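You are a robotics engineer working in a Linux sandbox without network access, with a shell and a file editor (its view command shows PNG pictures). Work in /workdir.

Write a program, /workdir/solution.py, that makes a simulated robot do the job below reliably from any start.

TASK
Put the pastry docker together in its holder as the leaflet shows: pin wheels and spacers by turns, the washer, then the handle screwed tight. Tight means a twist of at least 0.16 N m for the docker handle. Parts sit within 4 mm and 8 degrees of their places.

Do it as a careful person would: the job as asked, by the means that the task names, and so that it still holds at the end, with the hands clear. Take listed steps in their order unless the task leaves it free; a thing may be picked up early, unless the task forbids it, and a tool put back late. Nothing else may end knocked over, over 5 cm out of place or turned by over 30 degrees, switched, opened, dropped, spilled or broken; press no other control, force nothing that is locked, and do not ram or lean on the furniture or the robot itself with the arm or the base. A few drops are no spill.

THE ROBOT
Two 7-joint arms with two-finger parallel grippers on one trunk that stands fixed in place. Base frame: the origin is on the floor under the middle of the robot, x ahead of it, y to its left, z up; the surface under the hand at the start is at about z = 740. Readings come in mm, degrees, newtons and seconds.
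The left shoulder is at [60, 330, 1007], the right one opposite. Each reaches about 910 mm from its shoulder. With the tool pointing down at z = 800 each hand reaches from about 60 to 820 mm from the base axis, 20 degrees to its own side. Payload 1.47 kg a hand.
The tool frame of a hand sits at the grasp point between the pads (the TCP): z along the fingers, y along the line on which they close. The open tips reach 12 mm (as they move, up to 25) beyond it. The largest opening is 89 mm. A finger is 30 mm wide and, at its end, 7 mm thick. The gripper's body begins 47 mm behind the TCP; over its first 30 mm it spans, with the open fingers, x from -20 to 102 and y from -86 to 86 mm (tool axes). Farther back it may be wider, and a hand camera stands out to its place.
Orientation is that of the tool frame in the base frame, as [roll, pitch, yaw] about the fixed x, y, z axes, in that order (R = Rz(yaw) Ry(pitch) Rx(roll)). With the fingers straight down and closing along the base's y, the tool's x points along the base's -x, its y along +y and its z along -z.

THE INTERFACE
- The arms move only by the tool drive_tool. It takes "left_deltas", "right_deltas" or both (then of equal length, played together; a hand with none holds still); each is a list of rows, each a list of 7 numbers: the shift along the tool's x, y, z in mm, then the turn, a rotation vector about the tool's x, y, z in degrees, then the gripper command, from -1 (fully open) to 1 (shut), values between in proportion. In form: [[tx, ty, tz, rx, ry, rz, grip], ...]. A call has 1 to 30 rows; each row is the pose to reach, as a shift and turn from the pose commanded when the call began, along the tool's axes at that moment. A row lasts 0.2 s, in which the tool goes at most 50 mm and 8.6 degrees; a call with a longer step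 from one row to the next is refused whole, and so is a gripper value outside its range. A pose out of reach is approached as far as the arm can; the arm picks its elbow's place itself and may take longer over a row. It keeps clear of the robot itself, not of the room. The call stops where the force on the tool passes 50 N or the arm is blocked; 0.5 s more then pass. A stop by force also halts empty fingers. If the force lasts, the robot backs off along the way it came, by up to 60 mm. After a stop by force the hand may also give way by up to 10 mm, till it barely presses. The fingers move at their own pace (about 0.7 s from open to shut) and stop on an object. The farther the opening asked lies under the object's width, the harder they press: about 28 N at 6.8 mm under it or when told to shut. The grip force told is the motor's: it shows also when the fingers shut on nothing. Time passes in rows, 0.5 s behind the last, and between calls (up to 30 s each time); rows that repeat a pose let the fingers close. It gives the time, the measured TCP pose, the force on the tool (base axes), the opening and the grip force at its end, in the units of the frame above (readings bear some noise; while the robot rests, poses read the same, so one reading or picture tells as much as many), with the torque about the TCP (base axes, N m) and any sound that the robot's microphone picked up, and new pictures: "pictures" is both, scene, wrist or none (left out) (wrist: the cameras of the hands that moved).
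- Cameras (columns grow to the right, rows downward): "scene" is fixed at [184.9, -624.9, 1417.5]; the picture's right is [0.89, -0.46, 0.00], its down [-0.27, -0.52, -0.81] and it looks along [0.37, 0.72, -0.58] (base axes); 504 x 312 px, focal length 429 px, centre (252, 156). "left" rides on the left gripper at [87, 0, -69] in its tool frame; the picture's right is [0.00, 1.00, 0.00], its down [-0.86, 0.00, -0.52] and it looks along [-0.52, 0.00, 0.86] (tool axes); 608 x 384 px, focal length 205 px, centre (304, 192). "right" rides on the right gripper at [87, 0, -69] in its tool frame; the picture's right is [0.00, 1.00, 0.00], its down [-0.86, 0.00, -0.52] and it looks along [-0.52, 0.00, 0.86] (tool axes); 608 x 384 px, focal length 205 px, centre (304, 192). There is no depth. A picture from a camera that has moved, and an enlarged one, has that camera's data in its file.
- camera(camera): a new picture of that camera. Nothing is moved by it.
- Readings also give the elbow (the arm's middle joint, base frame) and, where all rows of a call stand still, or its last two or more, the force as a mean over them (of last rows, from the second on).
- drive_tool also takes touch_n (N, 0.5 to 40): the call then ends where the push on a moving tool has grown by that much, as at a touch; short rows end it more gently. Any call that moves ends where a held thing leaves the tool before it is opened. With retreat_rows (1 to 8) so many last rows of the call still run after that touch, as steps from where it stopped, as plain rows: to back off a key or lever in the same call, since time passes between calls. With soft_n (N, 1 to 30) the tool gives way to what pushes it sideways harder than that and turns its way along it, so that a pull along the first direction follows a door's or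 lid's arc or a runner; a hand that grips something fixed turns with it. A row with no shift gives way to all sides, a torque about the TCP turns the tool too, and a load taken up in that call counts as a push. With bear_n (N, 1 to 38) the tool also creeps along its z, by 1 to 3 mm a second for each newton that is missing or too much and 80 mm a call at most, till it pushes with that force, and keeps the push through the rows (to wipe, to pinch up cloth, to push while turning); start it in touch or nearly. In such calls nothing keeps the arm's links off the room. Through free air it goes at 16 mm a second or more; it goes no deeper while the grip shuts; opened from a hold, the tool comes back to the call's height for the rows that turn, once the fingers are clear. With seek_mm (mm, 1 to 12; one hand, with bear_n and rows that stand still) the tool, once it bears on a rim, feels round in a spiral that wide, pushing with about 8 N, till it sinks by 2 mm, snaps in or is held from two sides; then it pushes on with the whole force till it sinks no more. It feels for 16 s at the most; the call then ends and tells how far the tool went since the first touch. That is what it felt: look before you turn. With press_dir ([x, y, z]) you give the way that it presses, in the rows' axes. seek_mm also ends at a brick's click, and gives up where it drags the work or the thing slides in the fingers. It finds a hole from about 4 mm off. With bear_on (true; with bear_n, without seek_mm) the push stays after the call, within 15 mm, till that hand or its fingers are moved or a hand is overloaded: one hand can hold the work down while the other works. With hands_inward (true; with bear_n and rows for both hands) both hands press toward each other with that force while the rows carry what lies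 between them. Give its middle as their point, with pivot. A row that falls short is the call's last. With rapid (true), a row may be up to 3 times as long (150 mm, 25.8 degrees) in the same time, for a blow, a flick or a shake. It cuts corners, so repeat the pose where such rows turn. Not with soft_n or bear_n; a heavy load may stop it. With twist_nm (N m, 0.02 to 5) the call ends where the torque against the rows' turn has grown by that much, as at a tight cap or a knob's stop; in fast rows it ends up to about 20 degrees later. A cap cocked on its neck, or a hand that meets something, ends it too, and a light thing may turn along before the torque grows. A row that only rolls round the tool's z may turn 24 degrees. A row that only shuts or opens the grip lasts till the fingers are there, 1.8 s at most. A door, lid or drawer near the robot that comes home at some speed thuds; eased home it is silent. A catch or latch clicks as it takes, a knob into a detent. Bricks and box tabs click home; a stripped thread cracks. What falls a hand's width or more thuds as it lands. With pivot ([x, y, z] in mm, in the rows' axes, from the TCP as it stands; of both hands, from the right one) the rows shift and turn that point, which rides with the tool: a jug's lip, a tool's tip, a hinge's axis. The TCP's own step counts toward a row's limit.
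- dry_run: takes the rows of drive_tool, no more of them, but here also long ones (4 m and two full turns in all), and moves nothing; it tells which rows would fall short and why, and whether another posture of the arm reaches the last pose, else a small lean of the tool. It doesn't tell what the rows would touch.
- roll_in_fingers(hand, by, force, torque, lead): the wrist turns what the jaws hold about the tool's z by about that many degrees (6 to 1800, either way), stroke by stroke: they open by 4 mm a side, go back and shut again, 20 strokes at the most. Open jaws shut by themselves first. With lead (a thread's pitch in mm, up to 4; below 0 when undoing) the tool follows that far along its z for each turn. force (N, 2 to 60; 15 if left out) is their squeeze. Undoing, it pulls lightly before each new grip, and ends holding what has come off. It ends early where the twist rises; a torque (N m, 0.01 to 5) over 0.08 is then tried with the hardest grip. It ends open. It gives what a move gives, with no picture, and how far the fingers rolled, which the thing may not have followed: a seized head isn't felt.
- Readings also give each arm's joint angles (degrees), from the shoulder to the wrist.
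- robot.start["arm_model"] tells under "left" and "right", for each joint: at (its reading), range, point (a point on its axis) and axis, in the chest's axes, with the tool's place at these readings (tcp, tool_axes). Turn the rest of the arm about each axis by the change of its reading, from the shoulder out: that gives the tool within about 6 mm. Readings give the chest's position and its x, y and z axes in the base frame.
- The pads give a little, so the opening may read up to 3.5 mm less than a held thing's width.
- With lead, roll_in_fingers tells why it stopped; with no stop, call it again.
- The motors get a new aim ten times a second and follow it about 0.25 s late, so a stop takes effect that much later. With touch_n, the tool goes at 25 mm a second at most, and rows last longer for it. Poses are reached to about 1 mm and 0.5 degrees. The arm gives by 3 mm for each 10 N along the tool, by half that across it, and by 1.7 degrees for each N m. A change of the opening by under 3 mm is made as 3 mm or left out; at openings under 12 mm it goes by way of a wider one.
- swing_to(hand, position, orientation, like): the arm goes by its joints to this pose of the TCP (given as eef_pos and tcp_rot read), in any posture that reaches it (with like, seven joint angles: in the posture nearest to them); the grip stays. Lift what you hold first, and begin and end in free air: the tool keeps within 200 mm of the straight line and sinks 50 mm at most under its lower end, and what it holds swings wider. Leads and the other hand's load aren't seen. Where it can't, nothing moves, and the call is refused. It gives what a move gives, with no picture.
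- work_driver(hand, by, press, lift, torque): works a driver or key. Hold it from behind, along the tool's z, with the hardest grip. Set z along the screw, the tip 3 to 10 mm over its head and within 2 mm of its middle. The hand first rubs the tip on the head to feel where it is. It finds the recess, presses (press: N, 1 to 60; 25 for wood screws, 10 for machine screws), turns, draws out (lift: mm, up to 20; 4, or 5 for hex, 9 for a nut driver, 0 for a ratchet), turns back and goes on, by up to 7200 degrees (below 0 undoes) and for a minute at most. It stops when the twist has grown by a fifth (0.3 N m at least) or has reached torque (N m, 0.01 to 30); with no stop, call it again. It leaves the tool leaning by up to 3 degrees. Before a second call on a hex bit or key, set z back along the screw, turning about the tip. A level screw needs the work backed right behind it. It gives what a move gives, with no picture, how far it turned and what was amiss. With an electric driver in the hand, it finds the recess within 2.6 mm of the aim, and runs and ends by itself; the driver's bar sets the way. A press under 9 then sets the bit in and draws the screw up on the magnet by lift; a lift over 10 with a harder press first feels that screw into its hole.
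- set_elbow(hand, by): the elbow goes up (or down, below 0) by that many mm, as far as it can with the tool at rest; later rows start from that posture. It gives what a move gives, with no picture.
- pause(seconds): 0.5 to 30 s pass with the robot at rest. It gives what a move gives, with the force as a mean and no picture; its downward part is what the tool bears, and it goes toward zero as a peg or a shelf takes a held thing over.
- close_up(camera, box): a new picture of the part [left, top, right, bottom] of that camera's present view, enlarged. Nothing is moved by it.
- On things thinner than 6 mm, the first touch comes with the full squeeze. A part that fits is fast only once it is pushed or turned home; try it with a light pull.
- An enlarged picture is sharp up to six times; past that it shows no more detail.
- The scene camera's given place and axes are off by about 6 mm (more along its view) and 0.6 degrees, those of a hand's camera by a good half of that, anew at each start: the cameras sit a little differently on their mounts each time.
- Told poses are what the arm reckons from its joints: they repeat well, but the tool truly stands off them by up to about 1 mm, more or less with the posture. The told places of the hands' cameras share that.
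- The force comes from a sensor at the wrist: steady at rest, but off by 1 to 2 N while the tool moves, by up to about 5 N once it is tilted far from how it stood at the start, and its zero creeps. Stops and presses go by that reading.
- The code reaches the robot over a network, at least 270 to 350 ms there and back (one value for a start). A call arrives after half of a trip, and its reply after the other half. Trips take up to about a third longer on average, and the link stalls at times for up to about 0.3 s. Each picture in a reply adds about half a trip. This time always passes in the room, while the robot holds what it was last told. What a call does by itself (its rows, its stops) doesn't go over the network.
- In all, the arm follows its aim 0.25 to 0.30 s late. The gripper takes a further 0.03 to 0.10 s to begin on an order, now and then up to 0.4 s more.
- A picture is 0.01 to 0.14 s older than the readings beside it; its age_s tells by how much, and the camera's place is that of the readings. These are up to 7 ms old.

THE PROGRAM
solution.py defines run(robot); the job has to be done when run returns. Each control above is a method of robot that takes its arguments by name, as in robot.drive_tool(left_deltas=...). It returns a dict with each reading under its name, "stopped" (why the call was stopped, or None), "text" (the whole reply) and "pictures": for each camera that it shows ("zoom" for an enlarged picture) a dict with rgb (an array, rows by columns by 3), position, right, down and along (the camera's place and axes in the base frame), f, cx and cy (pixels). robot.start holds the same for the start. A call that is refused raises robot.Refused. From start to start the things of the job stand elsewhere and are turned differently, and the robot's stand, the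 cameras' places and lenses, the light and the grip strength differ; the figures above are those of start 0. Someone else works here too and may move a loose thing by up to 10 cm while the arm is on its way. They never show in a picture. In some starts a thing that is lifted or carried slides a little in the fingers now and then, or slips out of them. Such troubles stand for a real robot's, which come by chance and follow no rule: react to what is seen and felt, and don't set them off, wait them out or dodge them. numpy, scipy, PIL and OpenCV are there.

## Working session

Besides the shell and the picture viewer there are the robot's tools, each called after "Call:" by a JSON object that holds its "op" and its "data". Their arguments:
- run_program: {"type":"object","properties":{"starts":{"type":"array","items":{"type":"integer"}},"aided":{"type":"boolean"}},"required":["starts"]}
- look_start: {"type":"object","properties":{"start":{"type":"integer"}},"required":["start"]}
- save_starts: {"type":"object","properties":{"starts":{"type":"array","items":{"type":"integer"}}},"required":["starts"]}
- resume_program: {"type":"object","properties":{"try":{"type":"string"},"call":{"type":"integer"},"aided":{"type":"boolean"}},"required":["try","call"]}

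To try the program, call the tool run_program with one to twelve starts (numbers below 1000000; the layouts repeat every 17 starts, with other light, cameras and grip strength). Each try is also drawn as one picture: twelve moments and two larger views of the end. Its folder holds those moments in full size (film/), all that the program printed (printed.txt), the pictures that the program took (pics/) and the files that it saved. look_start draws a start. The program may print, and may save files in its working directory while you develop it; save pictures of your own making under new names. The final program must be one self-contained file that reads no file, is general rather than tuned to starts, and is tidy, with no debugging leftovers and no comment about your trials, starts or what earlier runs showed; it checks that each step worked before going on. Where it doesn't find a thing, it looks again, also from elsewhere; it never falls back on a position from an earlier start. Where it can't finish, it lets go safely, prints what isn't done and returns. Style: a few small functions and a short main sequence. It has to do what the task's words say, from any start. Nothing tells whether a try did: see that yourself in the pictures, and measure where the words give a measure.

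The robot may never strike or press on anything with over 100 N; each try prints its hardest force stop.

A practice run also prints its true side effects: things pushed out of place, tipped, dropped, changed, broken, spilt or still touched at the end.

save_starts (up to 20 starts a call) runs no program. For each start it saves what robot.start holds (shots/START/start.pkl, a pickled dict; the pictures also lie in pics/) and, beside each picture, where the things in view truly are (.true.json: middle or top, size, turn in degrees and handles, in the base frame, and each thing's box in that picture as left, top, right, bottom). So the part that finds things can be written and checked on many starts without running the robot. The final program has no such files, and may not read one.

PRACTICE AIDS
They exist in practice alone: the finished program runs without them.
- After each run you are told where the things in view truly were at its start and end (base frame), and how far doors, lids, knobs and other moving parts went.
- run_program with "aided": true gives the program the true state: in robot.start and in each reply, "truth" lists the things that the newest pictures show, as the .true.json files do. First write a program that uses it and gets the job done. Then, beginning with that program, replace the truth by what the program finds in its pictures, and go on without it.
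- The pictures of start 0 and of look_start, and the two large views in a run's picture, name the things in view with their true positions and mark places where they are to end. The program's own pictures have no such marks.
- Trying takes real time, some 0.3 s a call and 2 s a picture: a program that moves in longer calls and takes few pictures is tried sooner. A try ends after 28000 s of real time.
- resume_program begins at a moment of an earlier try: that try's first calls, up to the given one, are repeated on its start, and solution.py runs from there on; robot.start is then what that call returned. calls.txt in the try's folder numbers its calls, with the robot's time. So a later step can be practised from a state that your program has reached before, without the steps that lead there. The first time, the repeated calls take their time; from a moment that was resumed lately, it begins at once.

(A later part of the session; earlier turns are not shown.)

```bash
cd /workdir; cat dev/p2_hand.py
```

```text
# ---------------------------------------------------------------- hands

def pointing(heading, tilt=0.0):
    """The tool's orientation with the fingers down and the camera toward a heading; a tilt lowers the camera."""
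    return turned("z", heading - 180) @ turned("y", 180 - tilt)


def fingertip(gap):
    """How far the fingertips reach beyond the grasp point."""
    return np.interp(gap, [0, 24, 49, 62, 76, 89], [24.5, 25.5, 23.3, 20.9, 17.1, 12.3])


def opening(shape):
    return 2 * shape.radius + 12


def clearance(points, place, turn, gap):
    """The least distance of the points from the room that a hand with that opening needs to come in and grip."""
    local = (points - place) @ turn
    local[:, 1] = np.abs(local[:, 1])
    boxes = np.array([[(-15, gap / 2 - 6, -380), (15, gap / 2 + 9, fingertip(gap))],
                      [(-20, gap / 2 - 6, -380), (20, gap / 2 + 32, fingertip(gap) - 38)],
                      [(-22, -99, -380), (22, 54 + 0.4 * gap, -36 - 0.13 * gap)],
                      [(-38, -99, -380), (38, 55, -80)],
                      [(-62, -99, -380), (0, 21, -80)],
                      [(0, -99, -380), (104, 20, -47)]])
    return np.maximum(boxes[:, :1] - local, local - boxes[:, 1:]).max(2).min(initial=100)


class Hand:
    """One arm with its gripper and camera, and the part that it holds (in the tool frame)."""

    def __init__(self, robot, side):
        self.robot, self.side = robot, side
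        self.out = np.array([0.0, 1.0 if side == "left" else -1.0, 0.0])
        self.shoulder = np.array([60, 0, 1007]) + 330 * self.out
        self.home = np.array([420, 0, 1080]) + 300 * self.out
        self.square = pointing(azimuth(self.out))
        self.grip, self.held = -1.0, None
        self.mount, self.green = np.zeros(3), BOARD_GREEN
        self.read(robot.start)
        self.lens = View(robot.start["pictures"][side])
        self.lens.eye, self.lens.axes = (self.lens.eye - self.place) @ self.turn, self.lens.axes @ self.turn

    def read(self, reply):
        self.place = np.array(reply[self.side + "_eef_pos"])
        self.turn = Rotation.from_euler("xyz", reply[self.side + "_tcp_rot"], degrees=True).as_matrix()
        self.gap = reply[self.side + "_finger_gap"]
        self.stopped = reply.get("stopped")

    def drive(self, rows, **options):
        rows = [[float(value) for value in (*row, self.grip)] for row in rows]
        self.read(self.robot.drive_tool(**{self.side + "_deltas": rows}, **options))

    def heading(self, place, turn):
        """The camera's heading, counted so that the wrist never has to roll past its stop."""
        arm = azimuth(place - self.shoulder)
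        return arm + wrap(azimuth(turn[:, 1]) + 90 - arm)

    def strain(self, place, turn):
        """For the arm's length and the wrist's roll: 0 at a pose well within their limits, 1 at them."""
        wrist = place - 247 * turn[:, 2] - self.shoulder
        length = np.hypot(np.hypot(*wrist[:2]) - 76, wrist[2])
        roll = abs(self.heading(place, turn) - azimuth(wrist))
        return max(0, (length - 620) / 22), max(0, (roll - 135) / 25)

    def overhead(self, place, turn):
        """The point at travel height above a place, drawn in toward the shoulder where the arm is too short."""
        top = np.r_[place[:2], TRAVEL_HEIGHT]
        while self.strain(top, turn)[0] > 0.7:
            top = top + 5 * unit((self.shoulder - top) * [1, 1, 0])
        return top

    def go(self, place, turn=None, step=40, **options):
        """Moves the tool along a straight line, unless it has lost what it held; True if it got there."""
        if self.held and not self.holds():
            return False
        turn = self.turn if turn is None else turn
        first, last = self.heading(self.place, self.turn), self.heading(place, turn)
        leans = Rotation.from_matrix([turned("z", -first) @ self.turn, turned("z", -last) @ turn])
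        angle = np.hypot(last - first, np.degrees((leans[0].inv() * leans[1]).magnitude()))
        shares = np.linspace(0, 1, 2 + int(max(np.linalg.norm(place - self.place) / step, angle / 7)))[1:]
        path = [(self.place + share * (place - self.place), turned("z", first + share * (last - first)) @ lean)
                for share, lean in zip(shares, Slerp([0, 1], leans)(shares).as_matrix())]
        while path:
            leg, path = path[:24], path[24:]
            turns = Rotation.from_matrix([self.turn.T @ pose[1] for pose in leg]).as_rotvec(degrees=True)
            self.drive(np.c_[[(pose[0] - self.place) @ self.turn for pose in leg], turns], **options)
            astray = np.degrees(Rotation.from_matrix(self.turn.T @ leg[-1][1]).magnitude())
            if self.stopped or np.linalg.norm(leg[-1][0] - self.place) > 5 or astray > 1.5:
                return False
        return True

    def travel(self, place, turn):
        """Goes up, across above everything and down again; True if it got there."""
        if self.place[2] < TRAVEL_HEIGHT - 15:
            self.go(self.overhead(self.place, self.turn))
        if self.place[2] < TRAVEL_HEIGHT - 20:
            return False
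        if place[2] < TRAVEL_HEIGHT - 15:
            self.go(self.overhead(place, turn), turn)
            if self.stopped or between(self.turn[:, 0], turn[:, 0]) > 5:
                return False
        return self.go(place, turn, step=35)

    def unfold(self):
        """Swings home, into the posture with the elbow up and the camera outward."""
        angles = Rotation.from_matrix(self.square).as_euler("xyz", degrees=True)
        try:
            self.read(self.robot.swing_to(hand=self.side, position=self.home.tolist(), orientation=angles.tolist(),
                                          like=[10, 5, 0, 100, 0, 75, 95]))
        except self.robot.Refused:
            self.travel(self.home, self.square)

    def spread(self, gap=89):
        """Sets the opening that the empty fingers go to during the next move."""
        self.grip, self.held = max(-1.0, 1 - gap / 44.4), None

    def open(self, gap):
        self.spread(gap)
        self.drive([[0] * 6])

    def take(self, thing):
        """Shuts the fingers on a thing; True if they hold it."""
        self.grip = 1.0
        self.drive([[0] * 6])
        centre, turn = (thing.centre - self.place) @ self.turn, self.turn.T @ thing.turn
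        if thing.shape is not HANDLE and turn[2, 2] > 0:
            turn = turn @ turned("x", 180)
        self.held = Thing(thing.shape, centre * [1, 0, 1], aligning(turn[:, 2], turn[:, 2] * [1, 0, 1]) @ turn, 0)
        return self.holds()

    def holds(self):
        return self.held is not None and abs(self.gap + 1 - 2 * self.held.shape.radius) < 5

    def skew(self):
        """How far the held part's top end points away from the wrist."""
        return between(self.held.turn[:, 2], -UP)

    def carried(self):
        """The held part in the base frame."""
        return self.held._replace(centre=self.place + self.turn @ self.held.centre, turn=self.turn @ self.held.turn)

    def carrying(self, centre, axis=UP, near=None):
        """The tool's pose, turned little from a given orientation, that brings the held part to a centre and axis."""
        near = self.square if near is None else near
        turn = aligning(near @ self.held.turn[:, 2], axis) @ near
        return centre - turn @ self.held.centre, turn

    def look(self):
        return View(self.robot.camera(camera=self.side)["pictures"][self.side], self.turn @ self.mount, self.green)

    def zoom(self, box):
        picture = self.robot.close_up(camera=self.side, box=[int(edge) for edge in box])["pictures"]["zoom"]
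        return View(picture, self.turn @ self.mount, self.green)

    def close_up(self, points, margin):
        """An enlarged view that takes in some points and a margin round them."""
        local = (np.atleast_2d(points) - self.place) @ self.turn - self.mount
        pixels, frame = self.lens.pixel(local), np.array(self.lens.light.shape[1::-1])
        extent = np.ptp(pixels, axis=0) + 2.4 * margin * self.lens.scale(local.mean(0))
        size = np.clip((extent / frame).max(), 1 / 6, 0.99) * frame
        corner = np.clip((pixels.min(0) + pixels.max(0) - size) / 2, 0, frame - size)
        return self.zoom([*corner, *(corner + size)])

    def calibrate(self):
        """Learns where the camera really sits from its picture of the open fingers; True if they showed clearly."""
        view = self.zoom(np.tile(self.lens.light.shape[1::-1], 2) * [0.25, 0.5, 0.75, 1])
        centre, _, match = fit(lambda eye: finger_outline(self.gap), [view], self.place, self.turn, 4 * np.eye(3), [0, 0, 0])
        if match > 0.5:
            self.mount = self.mount + (self.place - centre) @ self.turn
        return match > 0.5

    def inspect(self):
        """Measures how the held part sits in the fingers; False if it is gone."""
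        if not self.holds():
            return False
        seen = locate(self.close_up(surface(self.carried()), 10), self.carried())
        if believable(seen):
            self.held = seen._replace(centre=(seen.centre - self.place) @ self.turn, turn=self.turn.T @ seen.turn)
        return True
```

```bash
cd /workdir; cat dev/p3_job.py; cat dev/x_drop.py; cat dev/x_res.py; cat dev/mk.sh
```

```text
# ---------------------------------------------------------------- the bench

class Stuck(Exception):
    """A step that could not be done."""


class Bench:
    """The hands, and what is known of the board, the axle and the rings on it."""

    def __init__(self, robot):
        self.robot = robot
        self.hands = [Hand(robot, side) for side in ("left", "right")]
        self.corners, self.tip, self.stack = None, None, []

    def lookout(self, hand, ahead=0, outward=190, height=1000):
        return hand.travel(np.r_[self.tip[0] + ahead, self.tip[1], height] + outward * hand.out, hand.square)

    def sight_axle(self, hand, doubt=2.0):
        """Renews the place of the axle's tip; True if the hand's camera shows it."""
        shape = axle_shape(self.stack)
        view = hand.close_up([self.tip, self.tip - shape.length * UP], 22 + 2 * doubt)
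        tip, _, match = fit(lambda eye: outline(shape, eye), [view], self.tip, np.eye(3), np.diag([doubt, doubt, 0]), [0.3, 0.3, 0])
        seen = match > shape.least and np.linalg.norm(tip - self.tip) < 4 * doubt
        self.tip = tip if seen else self.tip
        return seen

    def docker(self):
        """Points round the square holder, the stack and the axle, with some room to spare."""
        angles, heights = np.arange(0, 360, 15), np.arange(BOARD_TOP, AXLE_TOP + 5, 6)[:, None]
        levels = [heights < top for top in (BOARD_TOP + 50, COLLAR_TOP - 6, stack_top(self.stack) + 6)]
        radii = np.select(levels, [28 / np.abs(polar(1, angles)).max(1), 17, 33], 11)
        return polar(radii, angles + azimuth(self.corners[1] - self.corners[0]), heights).reshape(-1, 3) + self.tip * [1, 1, 0]

    def leaflet(self):
        """Points on the slope behind the board where the leaflet may stand."""
        rise, across = np.meshgrid(np.arange(0, 260, 8), np.arange(-450, 450, 12))
        return np.dstack([self.corners[:, 0].max() + 20 + 0.45 * rise, self.tip[1] + across, TABLE_TOP + rise]).reshape(-1, 3)

    def seat(self, shape):
        """Where the middle of the next part belongs."""
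        return np.r_[self.tip[:2], AXLE_TOP + 25 if shape is HANDLE else stack_top(self.stack) + shape.length / 2]

    def floor(self, thing):
        """The height of the surface on which a thing rests."""
        overhang = 0 if surface(thing)[:, 2].min() < TABLE_TOP + 5 else 20
        return BOARD_TOP if inside(self.corners, thing.centre) > -overhang else TABLE_TOP


def find_board(bench):
    """Finds the board; the axle stands in its middle."""
    views = [View(bench.robot.camera(camera="scene")["pictures"]["scene"])]
    for ahead in (0, 120, -80):
        for hand in bench.hands:
            hand.travel(hand.home + [ahead, 0, 0], hand.square)
            views.append(hand.look())
        corners = board_corners(views)
        if corners is not None:
            bench.corners, bench.tip = corners, np.r_[corners.mean(0), AXLE_TOP]
            return
    raise Stuck("the board was not found")


def find_axle(bench):
    """Renews the axle's place; where it doesn't show, the board is looked for afresh."""
    for ahead, doubt in ((0, 7), (0, 7), (-60, 14), (40, 25)):
        if any(bench.lookout(hand, ahead) and bench.sight_axle(hand, doubt) for hand in bench.hands):
            return
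        find_board(bench)
    raise Stuck("the axle was not found")


def survey(bench):
    """Brings the arms out, finds the board and the axle, and gets to know the hands' cameras."""
    for hand in bench.hands:
        hand.unfold()
    find_board(bench)
    for hand in bench.hands:
        for ahead in (0, -70, 50):
            bench.lookout(hand, ahead)
            if hand.calibrate():
                break
        view = hand.look()
        hand.green = np.median(view.hue()[view.colour("board") > 0], 0)
    find_axle(bench)


def candidates(bench, hand, view, shape, centre, reach):
    """The sightings on the hand's side of the axle that can be neither the docker nor the leaflet's print."""
    return [point for point in sightings(view, shape, centre, reach) if (point - bench.tip) @ hand.out > -15
            and np.hypot(*(point - bench.tip)[:2]) > 30 and point[0] < bench.corners[:, 0].max() + 55]


def search(bench, shape):
    """Yields (hand, part, points of its neighbours), looking first on the board and then all round."""
    for number, post in enumerate([(0, 190), (0, 190), (-110, 130), (-40, 350, 1030), (60, 250, 1050), (-220, 260, 1030)]):
        for hand in list(bench.hands):
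            bench.lookout(hand, *post)
            view = hand.look()
            points = [point for point in candidates(bench, hand, view, shape, bench.tip, 520)
                      if inside(bench.corners, point) > (-300 if number else -25)]
            for point in points[:6]:
                near = hand.close_up(point, shape.length / 2 + shape.radius + 16)
                thing = recognise(near, shape, point)
                if thing:
                    yield hand, thing, np.r_[neighbours(bench, hand, view, thing), clutter(near, thing, bench.corners)]


def neighbours(bench, hand, view, thing):
    """Points on the other loose parts that a view shows round a thing."""
    others = []
    for shape in {part.name: part for part in PARTS[len(bench.stack) + 1:]}.values():
        for point in candidates(bench, hand, view, shape, thing.centre, 170 if shape is HANDLE else 110):
            if shape is HANDLE:
                others.append(recognise(hand.close_up(point, 65), shape, point))
            elif np.linalg.norm(point - thing.centre) > thing.shape.radius + shape.radius - 8:
                others.append(Thing(shape, point, np.eye(3), 0))
    return np.concatenate([np.zeros((0, 3))] + [surface(other) for other in others if other])


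# ---------------------------------------------------------------- picking up and setting down

def nearness(misses, place, turn):
    """A cost that grows as a pose nears those at which the hand had no success."""
    return sum(5 * np.exp(-np.sum((place - missed) ** 2) / 220 - np.sum((turn - way) ** 2) / 0.7) for missed, way in misses)


def holds(thing):
    """The (tilt, offset) pairs of the hand at which the pads cover the widest part of a thing."""
    if thing.shape is HANDLE:
        return product((0, -25, -50), range(-20, 21, 4)) if lean(thing) > 45 else [(0, 0)]
    if lean(thing) > 45:
        return [(0, 0), (-50, 7)]
    tilted = [] if thing.shape is WASHER else [(8, 0), (8, -6), (8, 6), (16, 0), (16, -6)]
    return [(0, 0), (0, -6), (0, 6)] + tilted


def grasp_pose(bench, thing, heading, tilt, offset):
    """The tool's pose that has the fingertips down beside a thing, offset from its middle toward the camera."""
    axis, gap, lying = thing.turn[:, 2], opening(thing.shape), lean(thing) > 45
    if lying:
        heading += wrap(2 * (azimuth(axis) - heading)) / 2
    turn = pointing(heading, tilt)
    towards = axis * np.sign(axis @ turn[:, 0]) if lying else polar(1, heading)
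    middle, floor = thing.centre + offset * towards, bench.floor(thing)
    lowest = max(middle[2] - 11.5, floor + 2) if middle[2] > floor + 6.5 else floor - 2
    depth = (middle[2] - lowest - 15 * abs(turn[2, 0])) / -turn[2, 2]
    return middle + (depth - fingertip(gap)) * turn[:, 2], turn


def plan_grasp(bench, hand, thing, around, misses):
    """The best (heading, tilt, offset) at which to take a thing, away from poses that failed, or None if there is none."""
    axis, gap, lying = thing.turn[:, 2], opening(thing.shape), lean(thing) > 45
    headings = (azimuth(axis), azimuth(-axis)) if lying else range(0, 360, 15)
    docker, leaflet = bench.docker(), bench.leaflet()

    def cost(choice):
        heading, tilt, offset = choice
        place, turn = grasp_pose(bench, thing, *choice)
        above = place - 58 * turn[:, 2]
        strain = max(hand.strain(place, turn) + hand.strain(above, turn))
        midway = (above + hand.overhead(above, turn)) / 2
        if strain > 1 or min(clearance(docker, point, turn, gap) for point in (place, midway)) < 0:
            return np.inf
        crowding = max(0, 5 - clearance(around, place, turn, gap)) + max(0, -clearance(leaflet, place, turn, gap)) / 5
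        crowding += nearness(misses, place, turn)
        if lying:
            if tilt == -50 and thing.shape is HANDLE and axis @ turn[:, 0] > 0:
                return np.inf
            return crowding + 2 * strain + abs(offset) / 8 + (0 if tilt == -50 else 4 + abs(tilt) / 50)
        strain += max(hand.strain(bench.tip + 42 * UP - 0.55 * thing.shape.radius * hand.out, pointing(azimuth(hand.out), tilt)))
        skew = max(0, abs(between(turn[:, 1], axis) - 90) - 3)
        return crowding + 2 * strain + skew / 3 + abs(offset) / 5 + tilt / 16 + abs(wrap(heading - azimuth(hand.out))) / 60

    best = min(((heading, *hold) for heading in headings for hold in holds(thing)), key=cost)
    return best if cost(best) < np.inf else None


def pick(bench, hand, thing, choice):
    """Takes a thing up, after a second look from just above it; True if the hand holds it."""
    place, turn = grasp_pose(bench, thing, *choice)
    hand.spread(opening(thing.shape))
    if not hand.travel(place - 58 * turn[:, 2], turn):
        return False
    seen = locate(hand.close_up(surface(thing), 18), thing)
    if not believable(seen) or np.linalg.norm(seen.centre - thing.centre) > 16 or between(seen.turn[:, 2], thing.turn[:, 2]) > 25:
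        return False
    place, turn = grasp_pose(bench, seen, *choice)
    hand.go(place - 40 * turn[:, 2], turn, step=15, touch_n=8)
    if not hand.stopped:
        hand.go(place, turn, step=4, touch_n=5)
    if np.linalg.norm(hand.place - place) < 6 and hand.take(seen):
        hand.go(hand.place + 25 * UP, step=8)
        if hand.holds():
            return True
    hand.open(opening(thing.shape))
    hand.go(place - 58 * turn[:, 2], step=15)
    return False


def drag_pose(bench, thing, way, slant, side, offset):
    """The tool's pose that has the edge of the shut fingertips on a thing's top, with the hand slanting one way."""
    turn = pointing(way + 90 * side) @ turned("x", slant * side)
    top = np.r_[thing.centre[:2], surface(thing)[:, 2].max()] + offset * unit((thing.centre - bench.tip) * [1, 1, 0])
    return top - fingertip(0) * turn[:, 2] + 7 * np.sign(turn[2, 1]) * turn[:, 1], turn


def plan_drag(bench, hand, thing, around, misses):
    """The best (way, slant, side, offset) at which to draw a thing into the open, or None if there is none."""
    docker = np.r_[bench.docker(), bench.leaflet()]

    def cost(choice):
        way, slant, _, offset = choice
        place, turn = drag_pose(bench, thing, *choice)
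        path, end = (place, place + polar(DRAG, way), place - 58 * turn[:, 2]), thing.centre + polar(DRAG, way)
        if any(max(hand.strain(point, turn)) > 1 or clearance(docker, point, turn, 0) < 0 for point in path):
            return np.inf
        crowding = max(0, thing.shape.radius + 8 - np.linalg.norm(around - end, axis=1).min(initial=99)) / 15
        crowding += max(0, 120 - np.hypot(*(end - bench.tip)[:2])) / 15 + max(0, 30 - inside(bench.corners, end)) / 15
        roll = abs(hand.heading(place, turn) - azimuth(place - hand.shoulder))
        return crowding + nearness(misses, place, turn) + roll / 150 + slant / 40 + offset / 6 - polar(1, way) @ hand.out / 2

    best = min(product(range(0, 360, 15), (25, 35, 45), (-1, 1), (0, 4, 8)), key=cost)
    return best if cost(best) < np.inf else None


def drag(bench, hand, thing, choice):
    """Presses lightly on a thing with the shut fingertips and slides it over the board."""
    place, turn = drag_pose(bench, thing, *choice)
    hand.spread(0)
    if not hand.travel(place - 58 * turn[:, 2], turn):
        return
    if hand.go(place + 5 * UP - 4 * turn[:, 2], turn, step=15, touch_n=6):
        hand.go(place - 8 * UP, turn, step=2, touch_n=2)
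        slide = [[*polar(length, choice[0]) @ hand.turn, 0, 0, 0] for length in [0, 0, *np.linspace(0, DRAG, 10)]]
        hand.drive(slide, bear_n=4, touch_n=14, press_dir=(-UP @ hand.turn).tolist())
        hand.go(hand.place + 8 * UP, step=8)
    hand.go(hand.place - 50 * turn[:, 2], step=15)


def choose(bench, shape, plans, misses):
    """The first part of that shape for which one of the plans works out: (hand, part, plan, its choice)."""
    for finder, thing, around in search(bench, shape):
        for plan, hand in product(plans, sorted(bench.hands, key=lambda other: other is not finder)):
            choice = plan(bench, hand, thing, around, misses)
            if choice:
                return hand, thing, plan, choice
    raise Stuck(f"no {shape.name} was found within reach")


def fetch(bench, shape):
    """Finds and picks up a part of that shape, dragging it clear first where needed; gives the hand that holds it."""
    misses = []
    for attempt in range(12):
        plans = (plan_drag, plan_grasp) if attempt % 3 == 2 else (plan_grasp, plan_drag)
        hand, thing, plan, choice = choose(bench, shape, plans, misses)
        bench.hands.sort(key=lambda other: other is hand)
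        idle = bench.hands[0]
        if np.hypot(*(idle.place - thing.centre)[:2]) < 280 or shape is HANDLE:
            idle.travel(idle.home, idle.square)
        if plan is plan_drag:
            drag(bench, hand, thing, choice)
        elif pick(bench, hand, thing, choice):
            return hand
        misses.append((drag_pose if plan is plan_drag else grasp_pose)(bench, thing, *choice))
        hand.spread()
        hand.travel(hand.home, hand.square)
        hand.unfold()
        find_axle(bench)
    raise Stuck(f"the {shape.name} could not be picked up")


def bare_spot(bench, hand):
    """The place on the hand's half of the board that has the most room for a part and the fingers."""
    liked = bench.tip + 210 * hand.out - [20, 0, 0]
    grid = level_grid(liked, 130, BOARD_TOP + 4)
    hand.travel(np.r_[liked[:2], TRAVEL_HEIGHT] - 70 * hand.out, hand.square)
    rough = roughness(hand.close_up(grid[::260, ::260].reshape(-1, 3), 0), grid)
    away = np.abs(grid - liked)[..., :2]
    cost = cv2.blur(cv2.dilate(rough, np.ones((85, 65))), (13, 13)) + np.linalg.norm(away, axis=2) / 1500
    cost[(away > [75, 30]).any(2)] = np.inf
    return np.r_[grid.reshape(-1, 3)[np.argmin(cost), :2], BOARD_TOP]


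def set_down(bench, hand):
    """Puts the held part on the board: a ring as flat as may be, the handle upright or else with its top end outward."""
    spot = bare_spot(bench, hand)
    if hand.inspect():
        shape, axis = hand.held.shape, hand.held.turn[:, 2]
        if shape is not HANDLE:
            turn = max((pointing(azimuth(-hand.out), tilt) for tilt in (-50, 0, 20)), key=lambda way: abs(way[2] @ axis))
            place = spot + (shape.radius / 2 + 4) * UP - turn @ hand.held.centre
        elif hand.skew() < 50:
            place, turn = hand.carrying(spot + shape.length / 2 * UP)
        else:
            place, turn = hand.carrying(spot + shape.radius * UP, hand.out, pointing(azimuth(hand.out * axis[0])))
        if hand.travel(place + 22 * UP, turn) and hand.inspect():
            place, turn = hand.carrying(hand.carried().centre, turn @ axis, turn)
            hand.go(place, turn)
            hand.go(place - 32 * UP, turn, step=2.5, touch_n=3)
    hand.open(55)
    hand.go(hand.place - 60 * hand.turn[:, 2], step=15)
    hand.spread()


# ---------------------------------------------------------------- the assembly

def put_on(bench, hand):
    """Lowers the held part onto the axle as far as it goes; True if the tip is in its bore."""
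    shape = hand.held.shape
    limit = 7 if shape is HANDLE else 48
    for attempt in range(4):
        beside = bench.tip + (shape.length / 2 + 19) * UP - 0.55 * shape.radius * hand.out
        if hand.skew() > limit or not hand.travel(*hand.carrying(beside)) and hand.stopped:
            return False
        if not hand.inspect() or hand.skew() > limit:
            return False
        if not bench.sight_axle(hand) and not bench.sight_axle(hand, 5):
            find_axle(bench)
            continue
        place, turn = hand.carrying(bench.tip + shape.length / 2 * UP)
        hand.go(place + 6 * UP, turn)
        hand.go(place + 3 * UP, turn)
        lowest = np.r_[place[:2], AXLE_TOP - 38]
        hand.go(lowest, turn, step=1.5 if shape is HANDLE else 4, touch_n=6)
        if attempt and hand.holds() and hand.place[2] > place[2] - 3.5:
            hand.drive([[0] * 6] * 5, bear_n=8, seek_mm=5, press_dir=(-UP @ hand.turn).tolist())
            hand.go(np.r_[hand.place[:2], lowest[2]], step=2, touch_n=6)
        if not hand.holds():
            return False
        if hand.place[2] < place[2] - 3.5:
            return True
        hand.go(hand.place + 12 * UP)
    return False


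def on_axle(bench, hand, shape):
    """A part of that shape as it sits on top of the stack, or None if there is none."""
    seat = Thing(shape, bench.seat(shape), np.eye(3), 0)
    hand.spread()
    bench.lookout(hand, 0, 70 + shape.length, TRAVEL_HEIGHT + shape.length / 2)
    view = hand.close_up(surface(seat), 16)
    pose = fit(lambda eye: outline(shape, eye), [view], seat.centre, seat.turn, np.diag([1.2, 1.2, 2.5]), [1.5, 1.5, 8 * bool(shape.pins)])
    thing = Thing(shape, *pose)
    return thing if believable(thing) and np.linalg.norm(thing.centre - seat.centre) < 9 else None


def seated(bench, thing):
    return thing and abs(thing.centre[2] - bench.seat(thing.shape)[2]) < 3.5 and lean(thing) < 7


def tamp(bench, hand):
    """Runs the fingertips down the axle, to push down a ring that has caught on it."""
    hand.spread(17)
    if hand.travel(bench.tip + 36 * UP, hand.square):
        hand.go(bench.tip - 38 * UP, step=3, touch_n=10)


def mount_ring(bench, shape):
    for _ in range(5):
        hand = fetch(bench, shape)
        threaded = put_on(bench, hand)
        if hand.holds() and not threaded:
            set_down(bench, hand)
        else:
            hand.open(opening(shape))
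        over_axle = np.hypot(*(hand.place - bench.tip)[:2]) < 45
        ring = on_axle(bench, hand, shape)
        if (over_axle or ring) and not seated(bench, ring):
            tamp(bench, hand)
            ring = on_axle(bench, hand, shape)
        bench.lookout(hand)
        if seated(bench, ring):
            bench.stack.append(shape)
            return
        if ring:
            break
    raise Stuck(f"the {shape.name} could not be seated on the axle")


def screw(bench, hand):
    """Turns the handle on until the twist rises; True if it did."""
    for _ in range(5):
        hand.held = None
        hand.read(bench.robot.roll_in_fingers(hand=hand.side, by=1800, force=15, torque=TIGHT_NM, lead=THREAD_PITCH))
        if hand.stopped:
            break
    tight = "twist" in (hand.stopped or "")
    hand.open(89)
    hand.go(np.r_[hand.place[:2], AXLE_TOP + 72], hand.square, step=10)
    return tight


def retake(bench, hand, handle):
    """Takes hold of the handle as it stands on the axle and turns it back, to start its thread afresh."""
    hand.travel(handle.centre + 50 * UP, hand.square)
    if not hand.go(handle.centre + 16 * UP, step=4, touch_n=5):
        return False
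    hand.read(bench.robot.roll_in_fingers(hand=hand.side, by=-200, force=15, torque=2 * TIGHT_NM, lead=-THREAD_PITCH))
    return True


def mount_handle(bench):
    hand, handle = None, None
    for _ in range(10):
        if handle:
            threaded = retake(bench, hand, handle)
        else:
            hand = fetch(bench, HANDLE)
            threaded = hand.inspect() and put_on(bench, hand)
        if hand.holds() and not threaded:
            set_down(bench, hand)
            continue
        tight = threaded and screw(bench, hand)
        handle = on_axle(bench, hand, HANDLE)
        if tight and seated(bench, handle):
            return
    raise Stuck("the handle could not be screwed tight on the axle")


def withdraw(bench):
    """Sets down whatever is still held and takes both hands away."""
    for hand in bench.hands:
        if hand.holds():
            set_down(bench, hand)
        hand.spread()
        hand.travel(hand.home, hand.square)


def run(robot):
    bench = Bench(robot)
    try:
        survey(bench)
        for shape in RINGS:
            mount_ring(bench, shape)
        mount_handle(bench)
        print("The pastry docker is put together and its handle is tight.")
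    except (Stuck, robot.Refused) as trouble:
        missing = [shape.name for shape in PARTS[len(bench.stack):]]
        print(f"Not finished: {trouble}. Still to be fitted: {', '.join(missing)}.")
    withdraw(bench)

# ---- emulated drops
_D = dict(count=None, plan=None)
_drive, _pick0, _run1 = Hand.drive, pick, run
def pick(bench, hand, thing, choice):
    r = _pick0(bench, hand, thing, choice)
    key = len(bench.stack)
    _D["count"] = None
    if r and _D["plan"].get(key) and (thing.shape is not HANDLE or hand.skew() < 10 or _D["rng"].random() < 0.4):
        _D["plan"][key] -= 1
        _D["count"] = int(_D["rng"].integers(*_D["rows"]))
    return r
def _dr(self, rows, **options):
    if _D["count"] is None or not self.holds() or options:
        if options: _D["count"] = None
        return _drive(self, rows, **options)
    if _D["count"] >= len(rows):
        _D["count"] -= len(rows)
        return _drive(self, rows, **options)
    k, _D["count"] = _D["count"], None
    rows = [list(map(float, r)) for r in rows][:k + 2]
    rows += [rows[-1]] * (k + 2 - len(rows))
    loose = max(-1.0, 1 - (self.gap + 16) / 44.4)
    rows = [r + [1.0 if i < k else loose] for i, r in enumerate(rows)] + [rows[-1] + [loose]] * 2 + [rows[-1] + [1.0]] * 5
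    self.read(self.robot.drive_tool(**{self.side + "_deltas": rows}))
    self.stopped = "emulated"
    _say("  DROPPED", self.held.shape.name, "at", self.place - _D["bench"].tip, "gap", self.gap)
Hand.drive = _dr
_survey = survey
def survey(bench):
    _D["bench"] = bench
    _survey(bench)
def run(robot):
    rng = _D["rng"] = np.random.default_rng(int(abs(robot.start["pictures"]["scene"]["position"][0] * 1000)) + int(robot.start["pictures"]["scene"]["rgb"].sum()))
    _D["plan"] = {int(rng.choice([2, 4, 6, 8])): 1, int(rng.choice([1, 3, 5, 7])): 1, 9: 1, 10: 1}
    _D["rows"] = (4, 13)
    _run1(robot)

# ---- resumed runs: count the rings that are already on the axle
def survey(bench):
    for hand in bench.hands:
        hand.spread(); hand.travel(hand.home, hand.square); hand.unfold()
    find_board(bench)
    for hand in bench.hands:
        bench.lookout(hand); hand.calibrate()
        view = hand.look()
        hand.green = np.median(view.hue()[view.colour("board") > 0], 0)
    bench.hands[0].look()
    top = max([0] + [t["centre"][2] for t in _LOG["truth"] if t["name"] in ("pin wheel", "spacer", "brass washer")])
    n = min(range(11), key=lambda n: abs(stack_top(RINGS[:n]) - (RINGS[n - 1].length / 2 if n else 0) - top)) if top > 820 else 0
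    bench.stack = RINGS[:n]
    _say("RESUMED with", n)
    find_axle(bench)
def run(robot):
    try:
        spy = _Spy(robot)
        spy.start = dict(robot.pause(seconds=0.5), pictures={s: robot.camera(camera=s)["pictures"][s] for s in ("left", "right")})
        bench = Bench(spy)
        survey(bench)
        for shape in RINGS[len(bench.stack):][:_N]:
            mount_ring(bench, shape)
        if len(bench.stack) == 10 and _N > 3:
            mount_handle(bench)
        print("done", len(bench.stack))
    except Exception:
        print(_tb.format_exc()[-300:])
_N = 3
#!/bin/sh
cd /workdir
cat dev/p1_vision.py dev/p2_hand.py dev/p3_job.py > dev/clean.py
if [ "$1" = clean ]; then cp dev/clean.py solution.py; else cat dev/clean.py dev/tail.py $1 > solution.py; fi
python -c "import ast;ast.parse(open('solution.py').read())" && wc -l solution.py
```

```bash
cd /workdir; cat dev/tail.py; cat dev/odd.sh; ls runs | tail -30; ls runs/021_start43
```

```text
# ================================================================ development logging (not in the final program)
import pickle as _pk, time as _tm, traceback as _tb, os as _os
from PIL import Image as _Im
_LOG = dict(truth=None, t=0, n=0, calls=0, all={})
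_NAMES = {"pin wheel": "pin wheel", "spacer": "spacer", "washer": "brass washer", "handle": "docker handle", "axle": "docker axle"}
np.set_printoptions(precision=1, suppress=True, linewidth=200)


def _say(*a):
    with open("log.txt", "a") as _f:
        print("[%d %.0fs]" % (_LOG["calls"], _LOG["t"]), *a, file=_f)


class _Spy:
    def __init__(self, robot):
        self._r, self.start, self.Refused = robot, robot.start, robot.Refused

    def __getattr__(self, name):
        def call(**kw):
            try:
                r = getattr(self._r, name)(**kw)
            except self._r.Refused as e:
                _say("REFUSED", name, e)
                raise
            _LOG["calls"] += 1
            _LOG["t"] = r.get("time", _LOG["t"])
            if r.get("truth") is not None and r.get("pictures"):
                _LOG["truth"] = r["truth"]
            if r.get("pictures"):
                _LOG["pic"] = list(r["pictures"].values())[0]
            extra = [l for l in r["text"].split("\n") if l and not l.startswith(("left_", "right_", "chest", "time", "left joints", "right joints"))]
            if name in ("drive_tool", "roll_in_fingers", "swing_to") and extra:
                side = kw.get("hand") or ("left" if "left_deltas" in kw else "right")
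                _say("   ", name, side, r[side + "_eef_pos"], "gap", r[side + "_finger_gap"], [e[:110] for e in extra])
            return r
        return call


def _err(thing):
    T = [t for t in _LOG["truth"] or [] if t["name"] == _NAMES[thing.shape.name]]
    if not T:
        return ""
    t = min(T, key=lambda t: np.linalg.norm(thing.centre - t["centre"]))
    return "err %s truetilt %s" % (thing.centre - t["centre"], t["tilt"])


def _show(thing):
    if thing is None:
        return "None"
    a = thing.turn[:, 2]
    return "%s %s tilt %.1f az %.0f match %.2f %s" % (thing.shape.name, thing.centre, between(a, UP), azimuth(a), thing.match, _err(thing))


def _keep(tag, view, thing, **more):
    _LOG["n"] += 1
    im = np.uint8(np.clip(np.exp(view.light) - 10 + .5, 0, 255))
    _os.makedirs("dbg", exist_ok=True)
    name = "dbg/%03d_%s" % (_LOG["calls"], tag)
    _pk.dump(dict(jpg=cv2.imencode(".png", im)[1], eye=view.eye, axes=view.axes, f=view.focal, middle=view.middle, green=view.green, truth=_LOG["truth"],
                  thing=None if thing is None else (tuple(thing.shape), thing.centre, thing.turn, thing.match), **more), open(name + ".pkl", "wb"))


_close_up, _look = Hand.close_up, Hand.look
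def _cu(self, *a):
    _LOG["view"] = _close_up(self, *a)
    return _LOG["view"]
def _lk(self):
    v = _look(self)
    _keep("look_" + self.side, v, None)
    return v
Hand.close_up, Hand.look = _cu, _lk


def _wrap(owner, name, after):
    inner = getattr(owner, name) if owner else globals()[name]
    def outer(*a, **k):
        r = inner(*a, **k)
        after(r, *a)
        return r
    setattr(owner, name, outer) if owner else globals().__setitem__(name, outer)


_go = Hand.go
def _g(self, place, turn=None, *a, **k):
    r = _go(self, place, turn, *a, **k)
    if not r and not self.stopped:
        _say("    SHORT", self.side, place, self.place, "turn off", None if turn is None else round(np.degrees(Rotation.from_matrix(self.turn.T @ turn).magnitude()), 1))
    return r
Hand.go = _g
_wrap(None, "recognise", lambda r, v, sh, p: (_say("  recognise", sh.name, p, "->", _show(r)), _keep("rec", v, r, point=p, shape=sh.name)))
_wrap(None, "plan_grasp", lambda r, b, h, *a: _say("  plan", h.side, r))
_wrap(None, "plan_drag", lambda r, b, h, *a: _say("  plan_drag", h.side, r))
_wrap(None, "drag", lambda r, b, h, t, c: _say("  DRAG", h.place))
_wrap(None, "pick", lambda r, b, h, t, c: _say("  pick", r, "gap", h.gap))
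_wrap(Hand, "take", lambda r, h, t: (_say("  take", r, h.place, "gap", h.gap, _show(t)), _keep("pre", _LOG["view"], t)))
_wrap(Hand, "calibrate", lambda r, h: _say("  calibrate", h.side, r, h.mount))
_wrap(Hand, "inspect", lambda r, h: (_say("  inspect", r, "gap", h.gap, _show(h.carried()) if r else "", h.held.centre if r else ""), r and _keep("held", _LOG["view"], h.carried())))
_fit = fit
def fit(*a):
    _LOG["fit"] = _fit(*a)
    return _LOG["fit"]
_wrap(Bench, "sight_axle", lambda r, b, h, *a: (_say("  axle", r, _show(Thing(axle_shape(b.stack), *_LOG["fit"]))), _keep("axle", _LOG["view"], Thing(axle_shape(b.stack), *_LOG["fit"]))))
_wrap(None, "put_on", lambda r, b, h: _say("  put_on", r, h.place))
_wrap(None, "on_axle", lambda r, b, h, sh: (_say("  on_axle", r is not None, _show(Thing(sh, *_LOG["fit"]))), _keep("seat", _LOG["view"], Thing(sh, *_LOG["fit"]), level=len(b.stack), tip=b.tip)))
_wrap(None, "bare_spot", lambda r, b, h: (_say("  spot", r - b.tip), _keep("spot", _LOG["view"], None, spot=r, tip=b.tip)))
_wrap(None, "set_down", lambda r, b, h: _say("  set_down", h.place))
_wrap(None, "find_board", lambda r, b: _say("  board", b.tip))
_wrap(None, "clutter", lambda r, v, t, c: len(r) and _say("  pegs", len(r), r.mean(0)))
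_wrap(None, "tamp", lambda r, b, h: _say("  TAMP", h.place))
_wrap(None, "mount_ring", lambda r, b, sh: _say("RING", len(b.stack), sh.name, "cpu %.0f" % _tm.process_time()))
_wrap(None, "retake", lambda r, b, h, t: _say("  RETAKE", r))
_wrap(None, "screw", lambda r, b, h: _say("  screw", r))
_run = run


def run(robot):
    try:
        _run(_Spy(robot))
    except Exception:
        print(_tb.format_exc())
#!/bin/sh
# lists the unusual events in the logs of a run
for d in /workdir/runs/$1_start*; do echo "== $(basename $d) $(tail -n 1 $d/printed.txt | cut -c1-60) regrasps $(grep -c set_down $d/log.txt)"
grep -E "pick False|take False|inspect False|axle False|put_on False.* 9[0-9][0-9]|screw False|match 0.00|SHORT|TAMP|DRAG|DROPPED|RETAKE|REFUSED|sound|left the|out of reach|plan.*None|blocked|passed" $d/log.txt | cut -c1-${2:-170} | head -${3:-8}
[ $(grep -c "  board" $d/log.txt) -gt 1 ] && echo "  board found again"; done; true
012_start67
012_start75
012_start78
012_start83
012_start89
013_start0
014_start0
015_start0
015_start1
015_start12
015_start15
015_start2
015_start3
015_start5
015_start9
016_start5
017_start12
018_start1
019_start0
020_start0
021_start19
021_start20
021_start23
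021_start24
021_start32
021_start43
021_start44
021_start45
021_start48
021_start67
calls.txt
dbg
film
film.png
log.txt
pics
printed.txt
solution.py
```

```bash
cd /workdir; grep -n -i "force\b\|passes\|blocked" runs/021_start43/log.txt | head -30; wc -l runs/021_start43/log.txt; head -c 1500 runs/021_start43/calls.txt
```

```text
60:[143 247s]     drive_tool right [590.0, -120.2, 901.5] gap 24.0 ['stopped in row 16 (right hand): the force on the tool changed by as much as was asked; the commanded pose now ']
79:[183 324s]     drive_tool left [591.5, -116.4, 903.1] gap 54.8 ['stopped in row 15 (left hand): the force on the tool changed by as much as was asked; the commanded pose now l']
99:[215 384s]     drive_tool right [582.9, -220.2, 801.9] gap 0.0 ['stopped in row 8 (right hand): the force on the tool changed by as much as was asked; the commanded pose now l']
108:[233 421s]     drive_tool right [577.8, -214.8, 801.0] gap 0.0 ['stopped in row 8 (right hand): the force on the tool changed by as much as was asked; the commanded pose now l']
115:[252 465s]     drive_tool right [579.8, -216.9, 800.8] gap 0.0 ['stopped in row 9 (right hand): the force on the tool changed by as much as was asked; the commanded pose now l']
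124:[271 507s]     drive_tool right [587.7, -217.8, 801.0] gap 0.0 ['stopped in row 8 (right hand): the force on the tool changed by as much as was asked; the commanded pose now l']
131:[290 542s]     drive_tool right [599.9, -225.9, 779.3] gap 36.0 ['stopped in row 10 (right hand): the force on the tool changed by as much as was asked; the commanded pose now ']
139:[308 576s]     drive_tool right [647.2, -308.6, 788.6] gap 0.0 ['stopped in row 7 (right hand): the force on the tool changed by as much as was asked; the commanded pose now l']
146:[327 610s]     drive_tool right [637.2, -346.5, 779.4] gap 36.0 ['stopped in row 10 (right hand): the force on the tool changed by as much as was asked; the commanded pose now ']
151:[336 626s]     drive_tool right [590.5, -120.8, 921.6] gap 23.2 ['stopped in row 13 (right hand): the force on the tool changed by as much as was asked; the commanded pose now ']
158:[349 648s]     drive_tool left [664.9, 61.2, 777.4] gap 68.8 ['stopped in row 10 (left hand): the force on the tool changed by as much as was asked; the commanded pose now l']
163:[358 664s]     drive_tool left [590.2, -113.9, 931.3] gap 56.8 ['stopped in row 11 (left hand): the force on the tool changed by as much as was asked; the commanded pose now l']
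176:[381 705s]     drive_tool right [591.2, -118.2, 941.3] gap 16.4 ['stopped in row 13 (right hand): the force on the tool changed by as much as was asked; the commanded pose now ']
185:[396 733s]     drive_tool right [618.7, -170.6, 780.2] gap 0.0 ['stopped in row 7 (right hand): the force on the tool changed by as much as was asked; the commanded pose now l']
192:[416 775s]     drive_tool right [629.5, -201.4, 779.0] gap 41.6 ['stopped in row 10 (right hand): the force on the tool changed by as much as was asked; the commanded pose now ']
201:[435 819s]     drive_tool right [643.6, -189.5, 781.3] gap 0.0 ['stopped in row 7 (right hand): the force on the tool changed by as much as was asked; the commanded pose now l']
215:[463 872s]     drive_tool right [589.5, -118.6, 941.1] gap 17.2 ['stopped in row 14 (right hand): the force on the tool changed by as much as was asked; the commanded pose now ']
224:[478 902s]     drive_tool right [642.4, -186.6, 781.3] gap 0.0 ['stopped in row 7 (right hand): the force on the tool changed by as much as was asked; the commanded pose now l']
241:[516 973s]     drive_tool right [688.9, -207.8, 781.1] gap 0.0 ['stopped in row 9 (right hand): the force on the tool changed by as much as was asked; the commanded pose now l']
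257:[556 1044s]     drive_tool right [686.5, -227.3, 781.7] gap 0.0 ['stops so far: 1, the hardest at 55 N', 'stopped in row 3 (right hand): the force on the tool passed its limit at 55 N (the readings are from after the']
276:[574 1082s]     drive_tool right [682.7, -231.0, 780.9] gap 0.0 ['stops so far: 1, the hardest at 55 N', 'stopped in row 8 (right hand): the force on the tool changed by as much as was asked; the commanded pose now l']
311:[606 1140s]     drive_tool right [590.0, -119.6, 941.3] gap 16.8 ['stops so far: 1, the hardest at 55 N', 'stopped in row 13 (right hand): the force on the tool changed by as much as was asked; the commanded pose now ']
350 runs/021_start43/log.txt
1 5.7 s swing_to
2 11.2 s swing_to
3 11.6 s camera
4 12.8 s drive_tool
5 13.1 s camera
6 14.4 s drive_tool
7 14.7 s camera
8 17.9 s drive_tool
9 18.3 s close_up
10 19.1 s camera
11 21.4 s drive_tool
12 21.8 s close_up
13 22.6 s camera
14 23.9 s drive_tool
15 24.2 s close_up
16 26.0 s drive_tool
17 26.3 s camera
18 27.2 s close_up
19 30.8 s drive_tool
20 32.6 s drive_tool
21 32.9 s close_up
22 36.3 s drive_tool
23 39.4 s drive_tool
24 41.4 s drive_tool
25 43.0 s drive_tool
26 44.9 s drive_tool
27 47.4 s drive_tool
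28 47.7 s close_up
29 49.8 s close_up
30 52.4 s drive_tool
31 53.4 s drive_tool
32 57.3 s drive_tool
33 58.9 s drive_tool
34 60.4 s drive_tool
35 61.9 s drive_tool
36 62.2 s close_up
37 64.8 s drive_tool
38 66.0 s drive_tool
39 66.3 s camera
40 67.0 s close_up
41 68.4 s close_up
42 72.4 s drive_tool
43 74.1 s drive_tool
44 74.4 s close_up
45 77.1 s drive_tool
46 80.0 s drive_tool
47 81.2 s drive_tool
48 82.9 s drive_tool
49 84.8 s drive_tool
50 86.4 s drive_tool
51 86.7 s close_up
52 88.1 s close_up
53 90.1 s drive_tool
54 91.1 s drive_tool
55 95.2 s drive_tool
56 96.5 s drive_tool
57 97.9 s drive_tool
58 99.4 s drive_tool
59 99.7 s close_up
60 101.9 s drive_tool
61 103.0 s drive_tool
62 103.3 s camera
63 104.4 s close_up
64 108.1 s drive_tool
65 109.9 s drive_tool
66 110.2 s close_up
67 113.9 s drive_tool
68 116.9 s drive_tool
69 118.9 s drive_tool
70 120.6 s drive_tool
71 123.2 s drive_tool
72 125.1 s drive_tool
73 125.4 s close_up
74 127.5 s close_up
75 130.1 s dr
```

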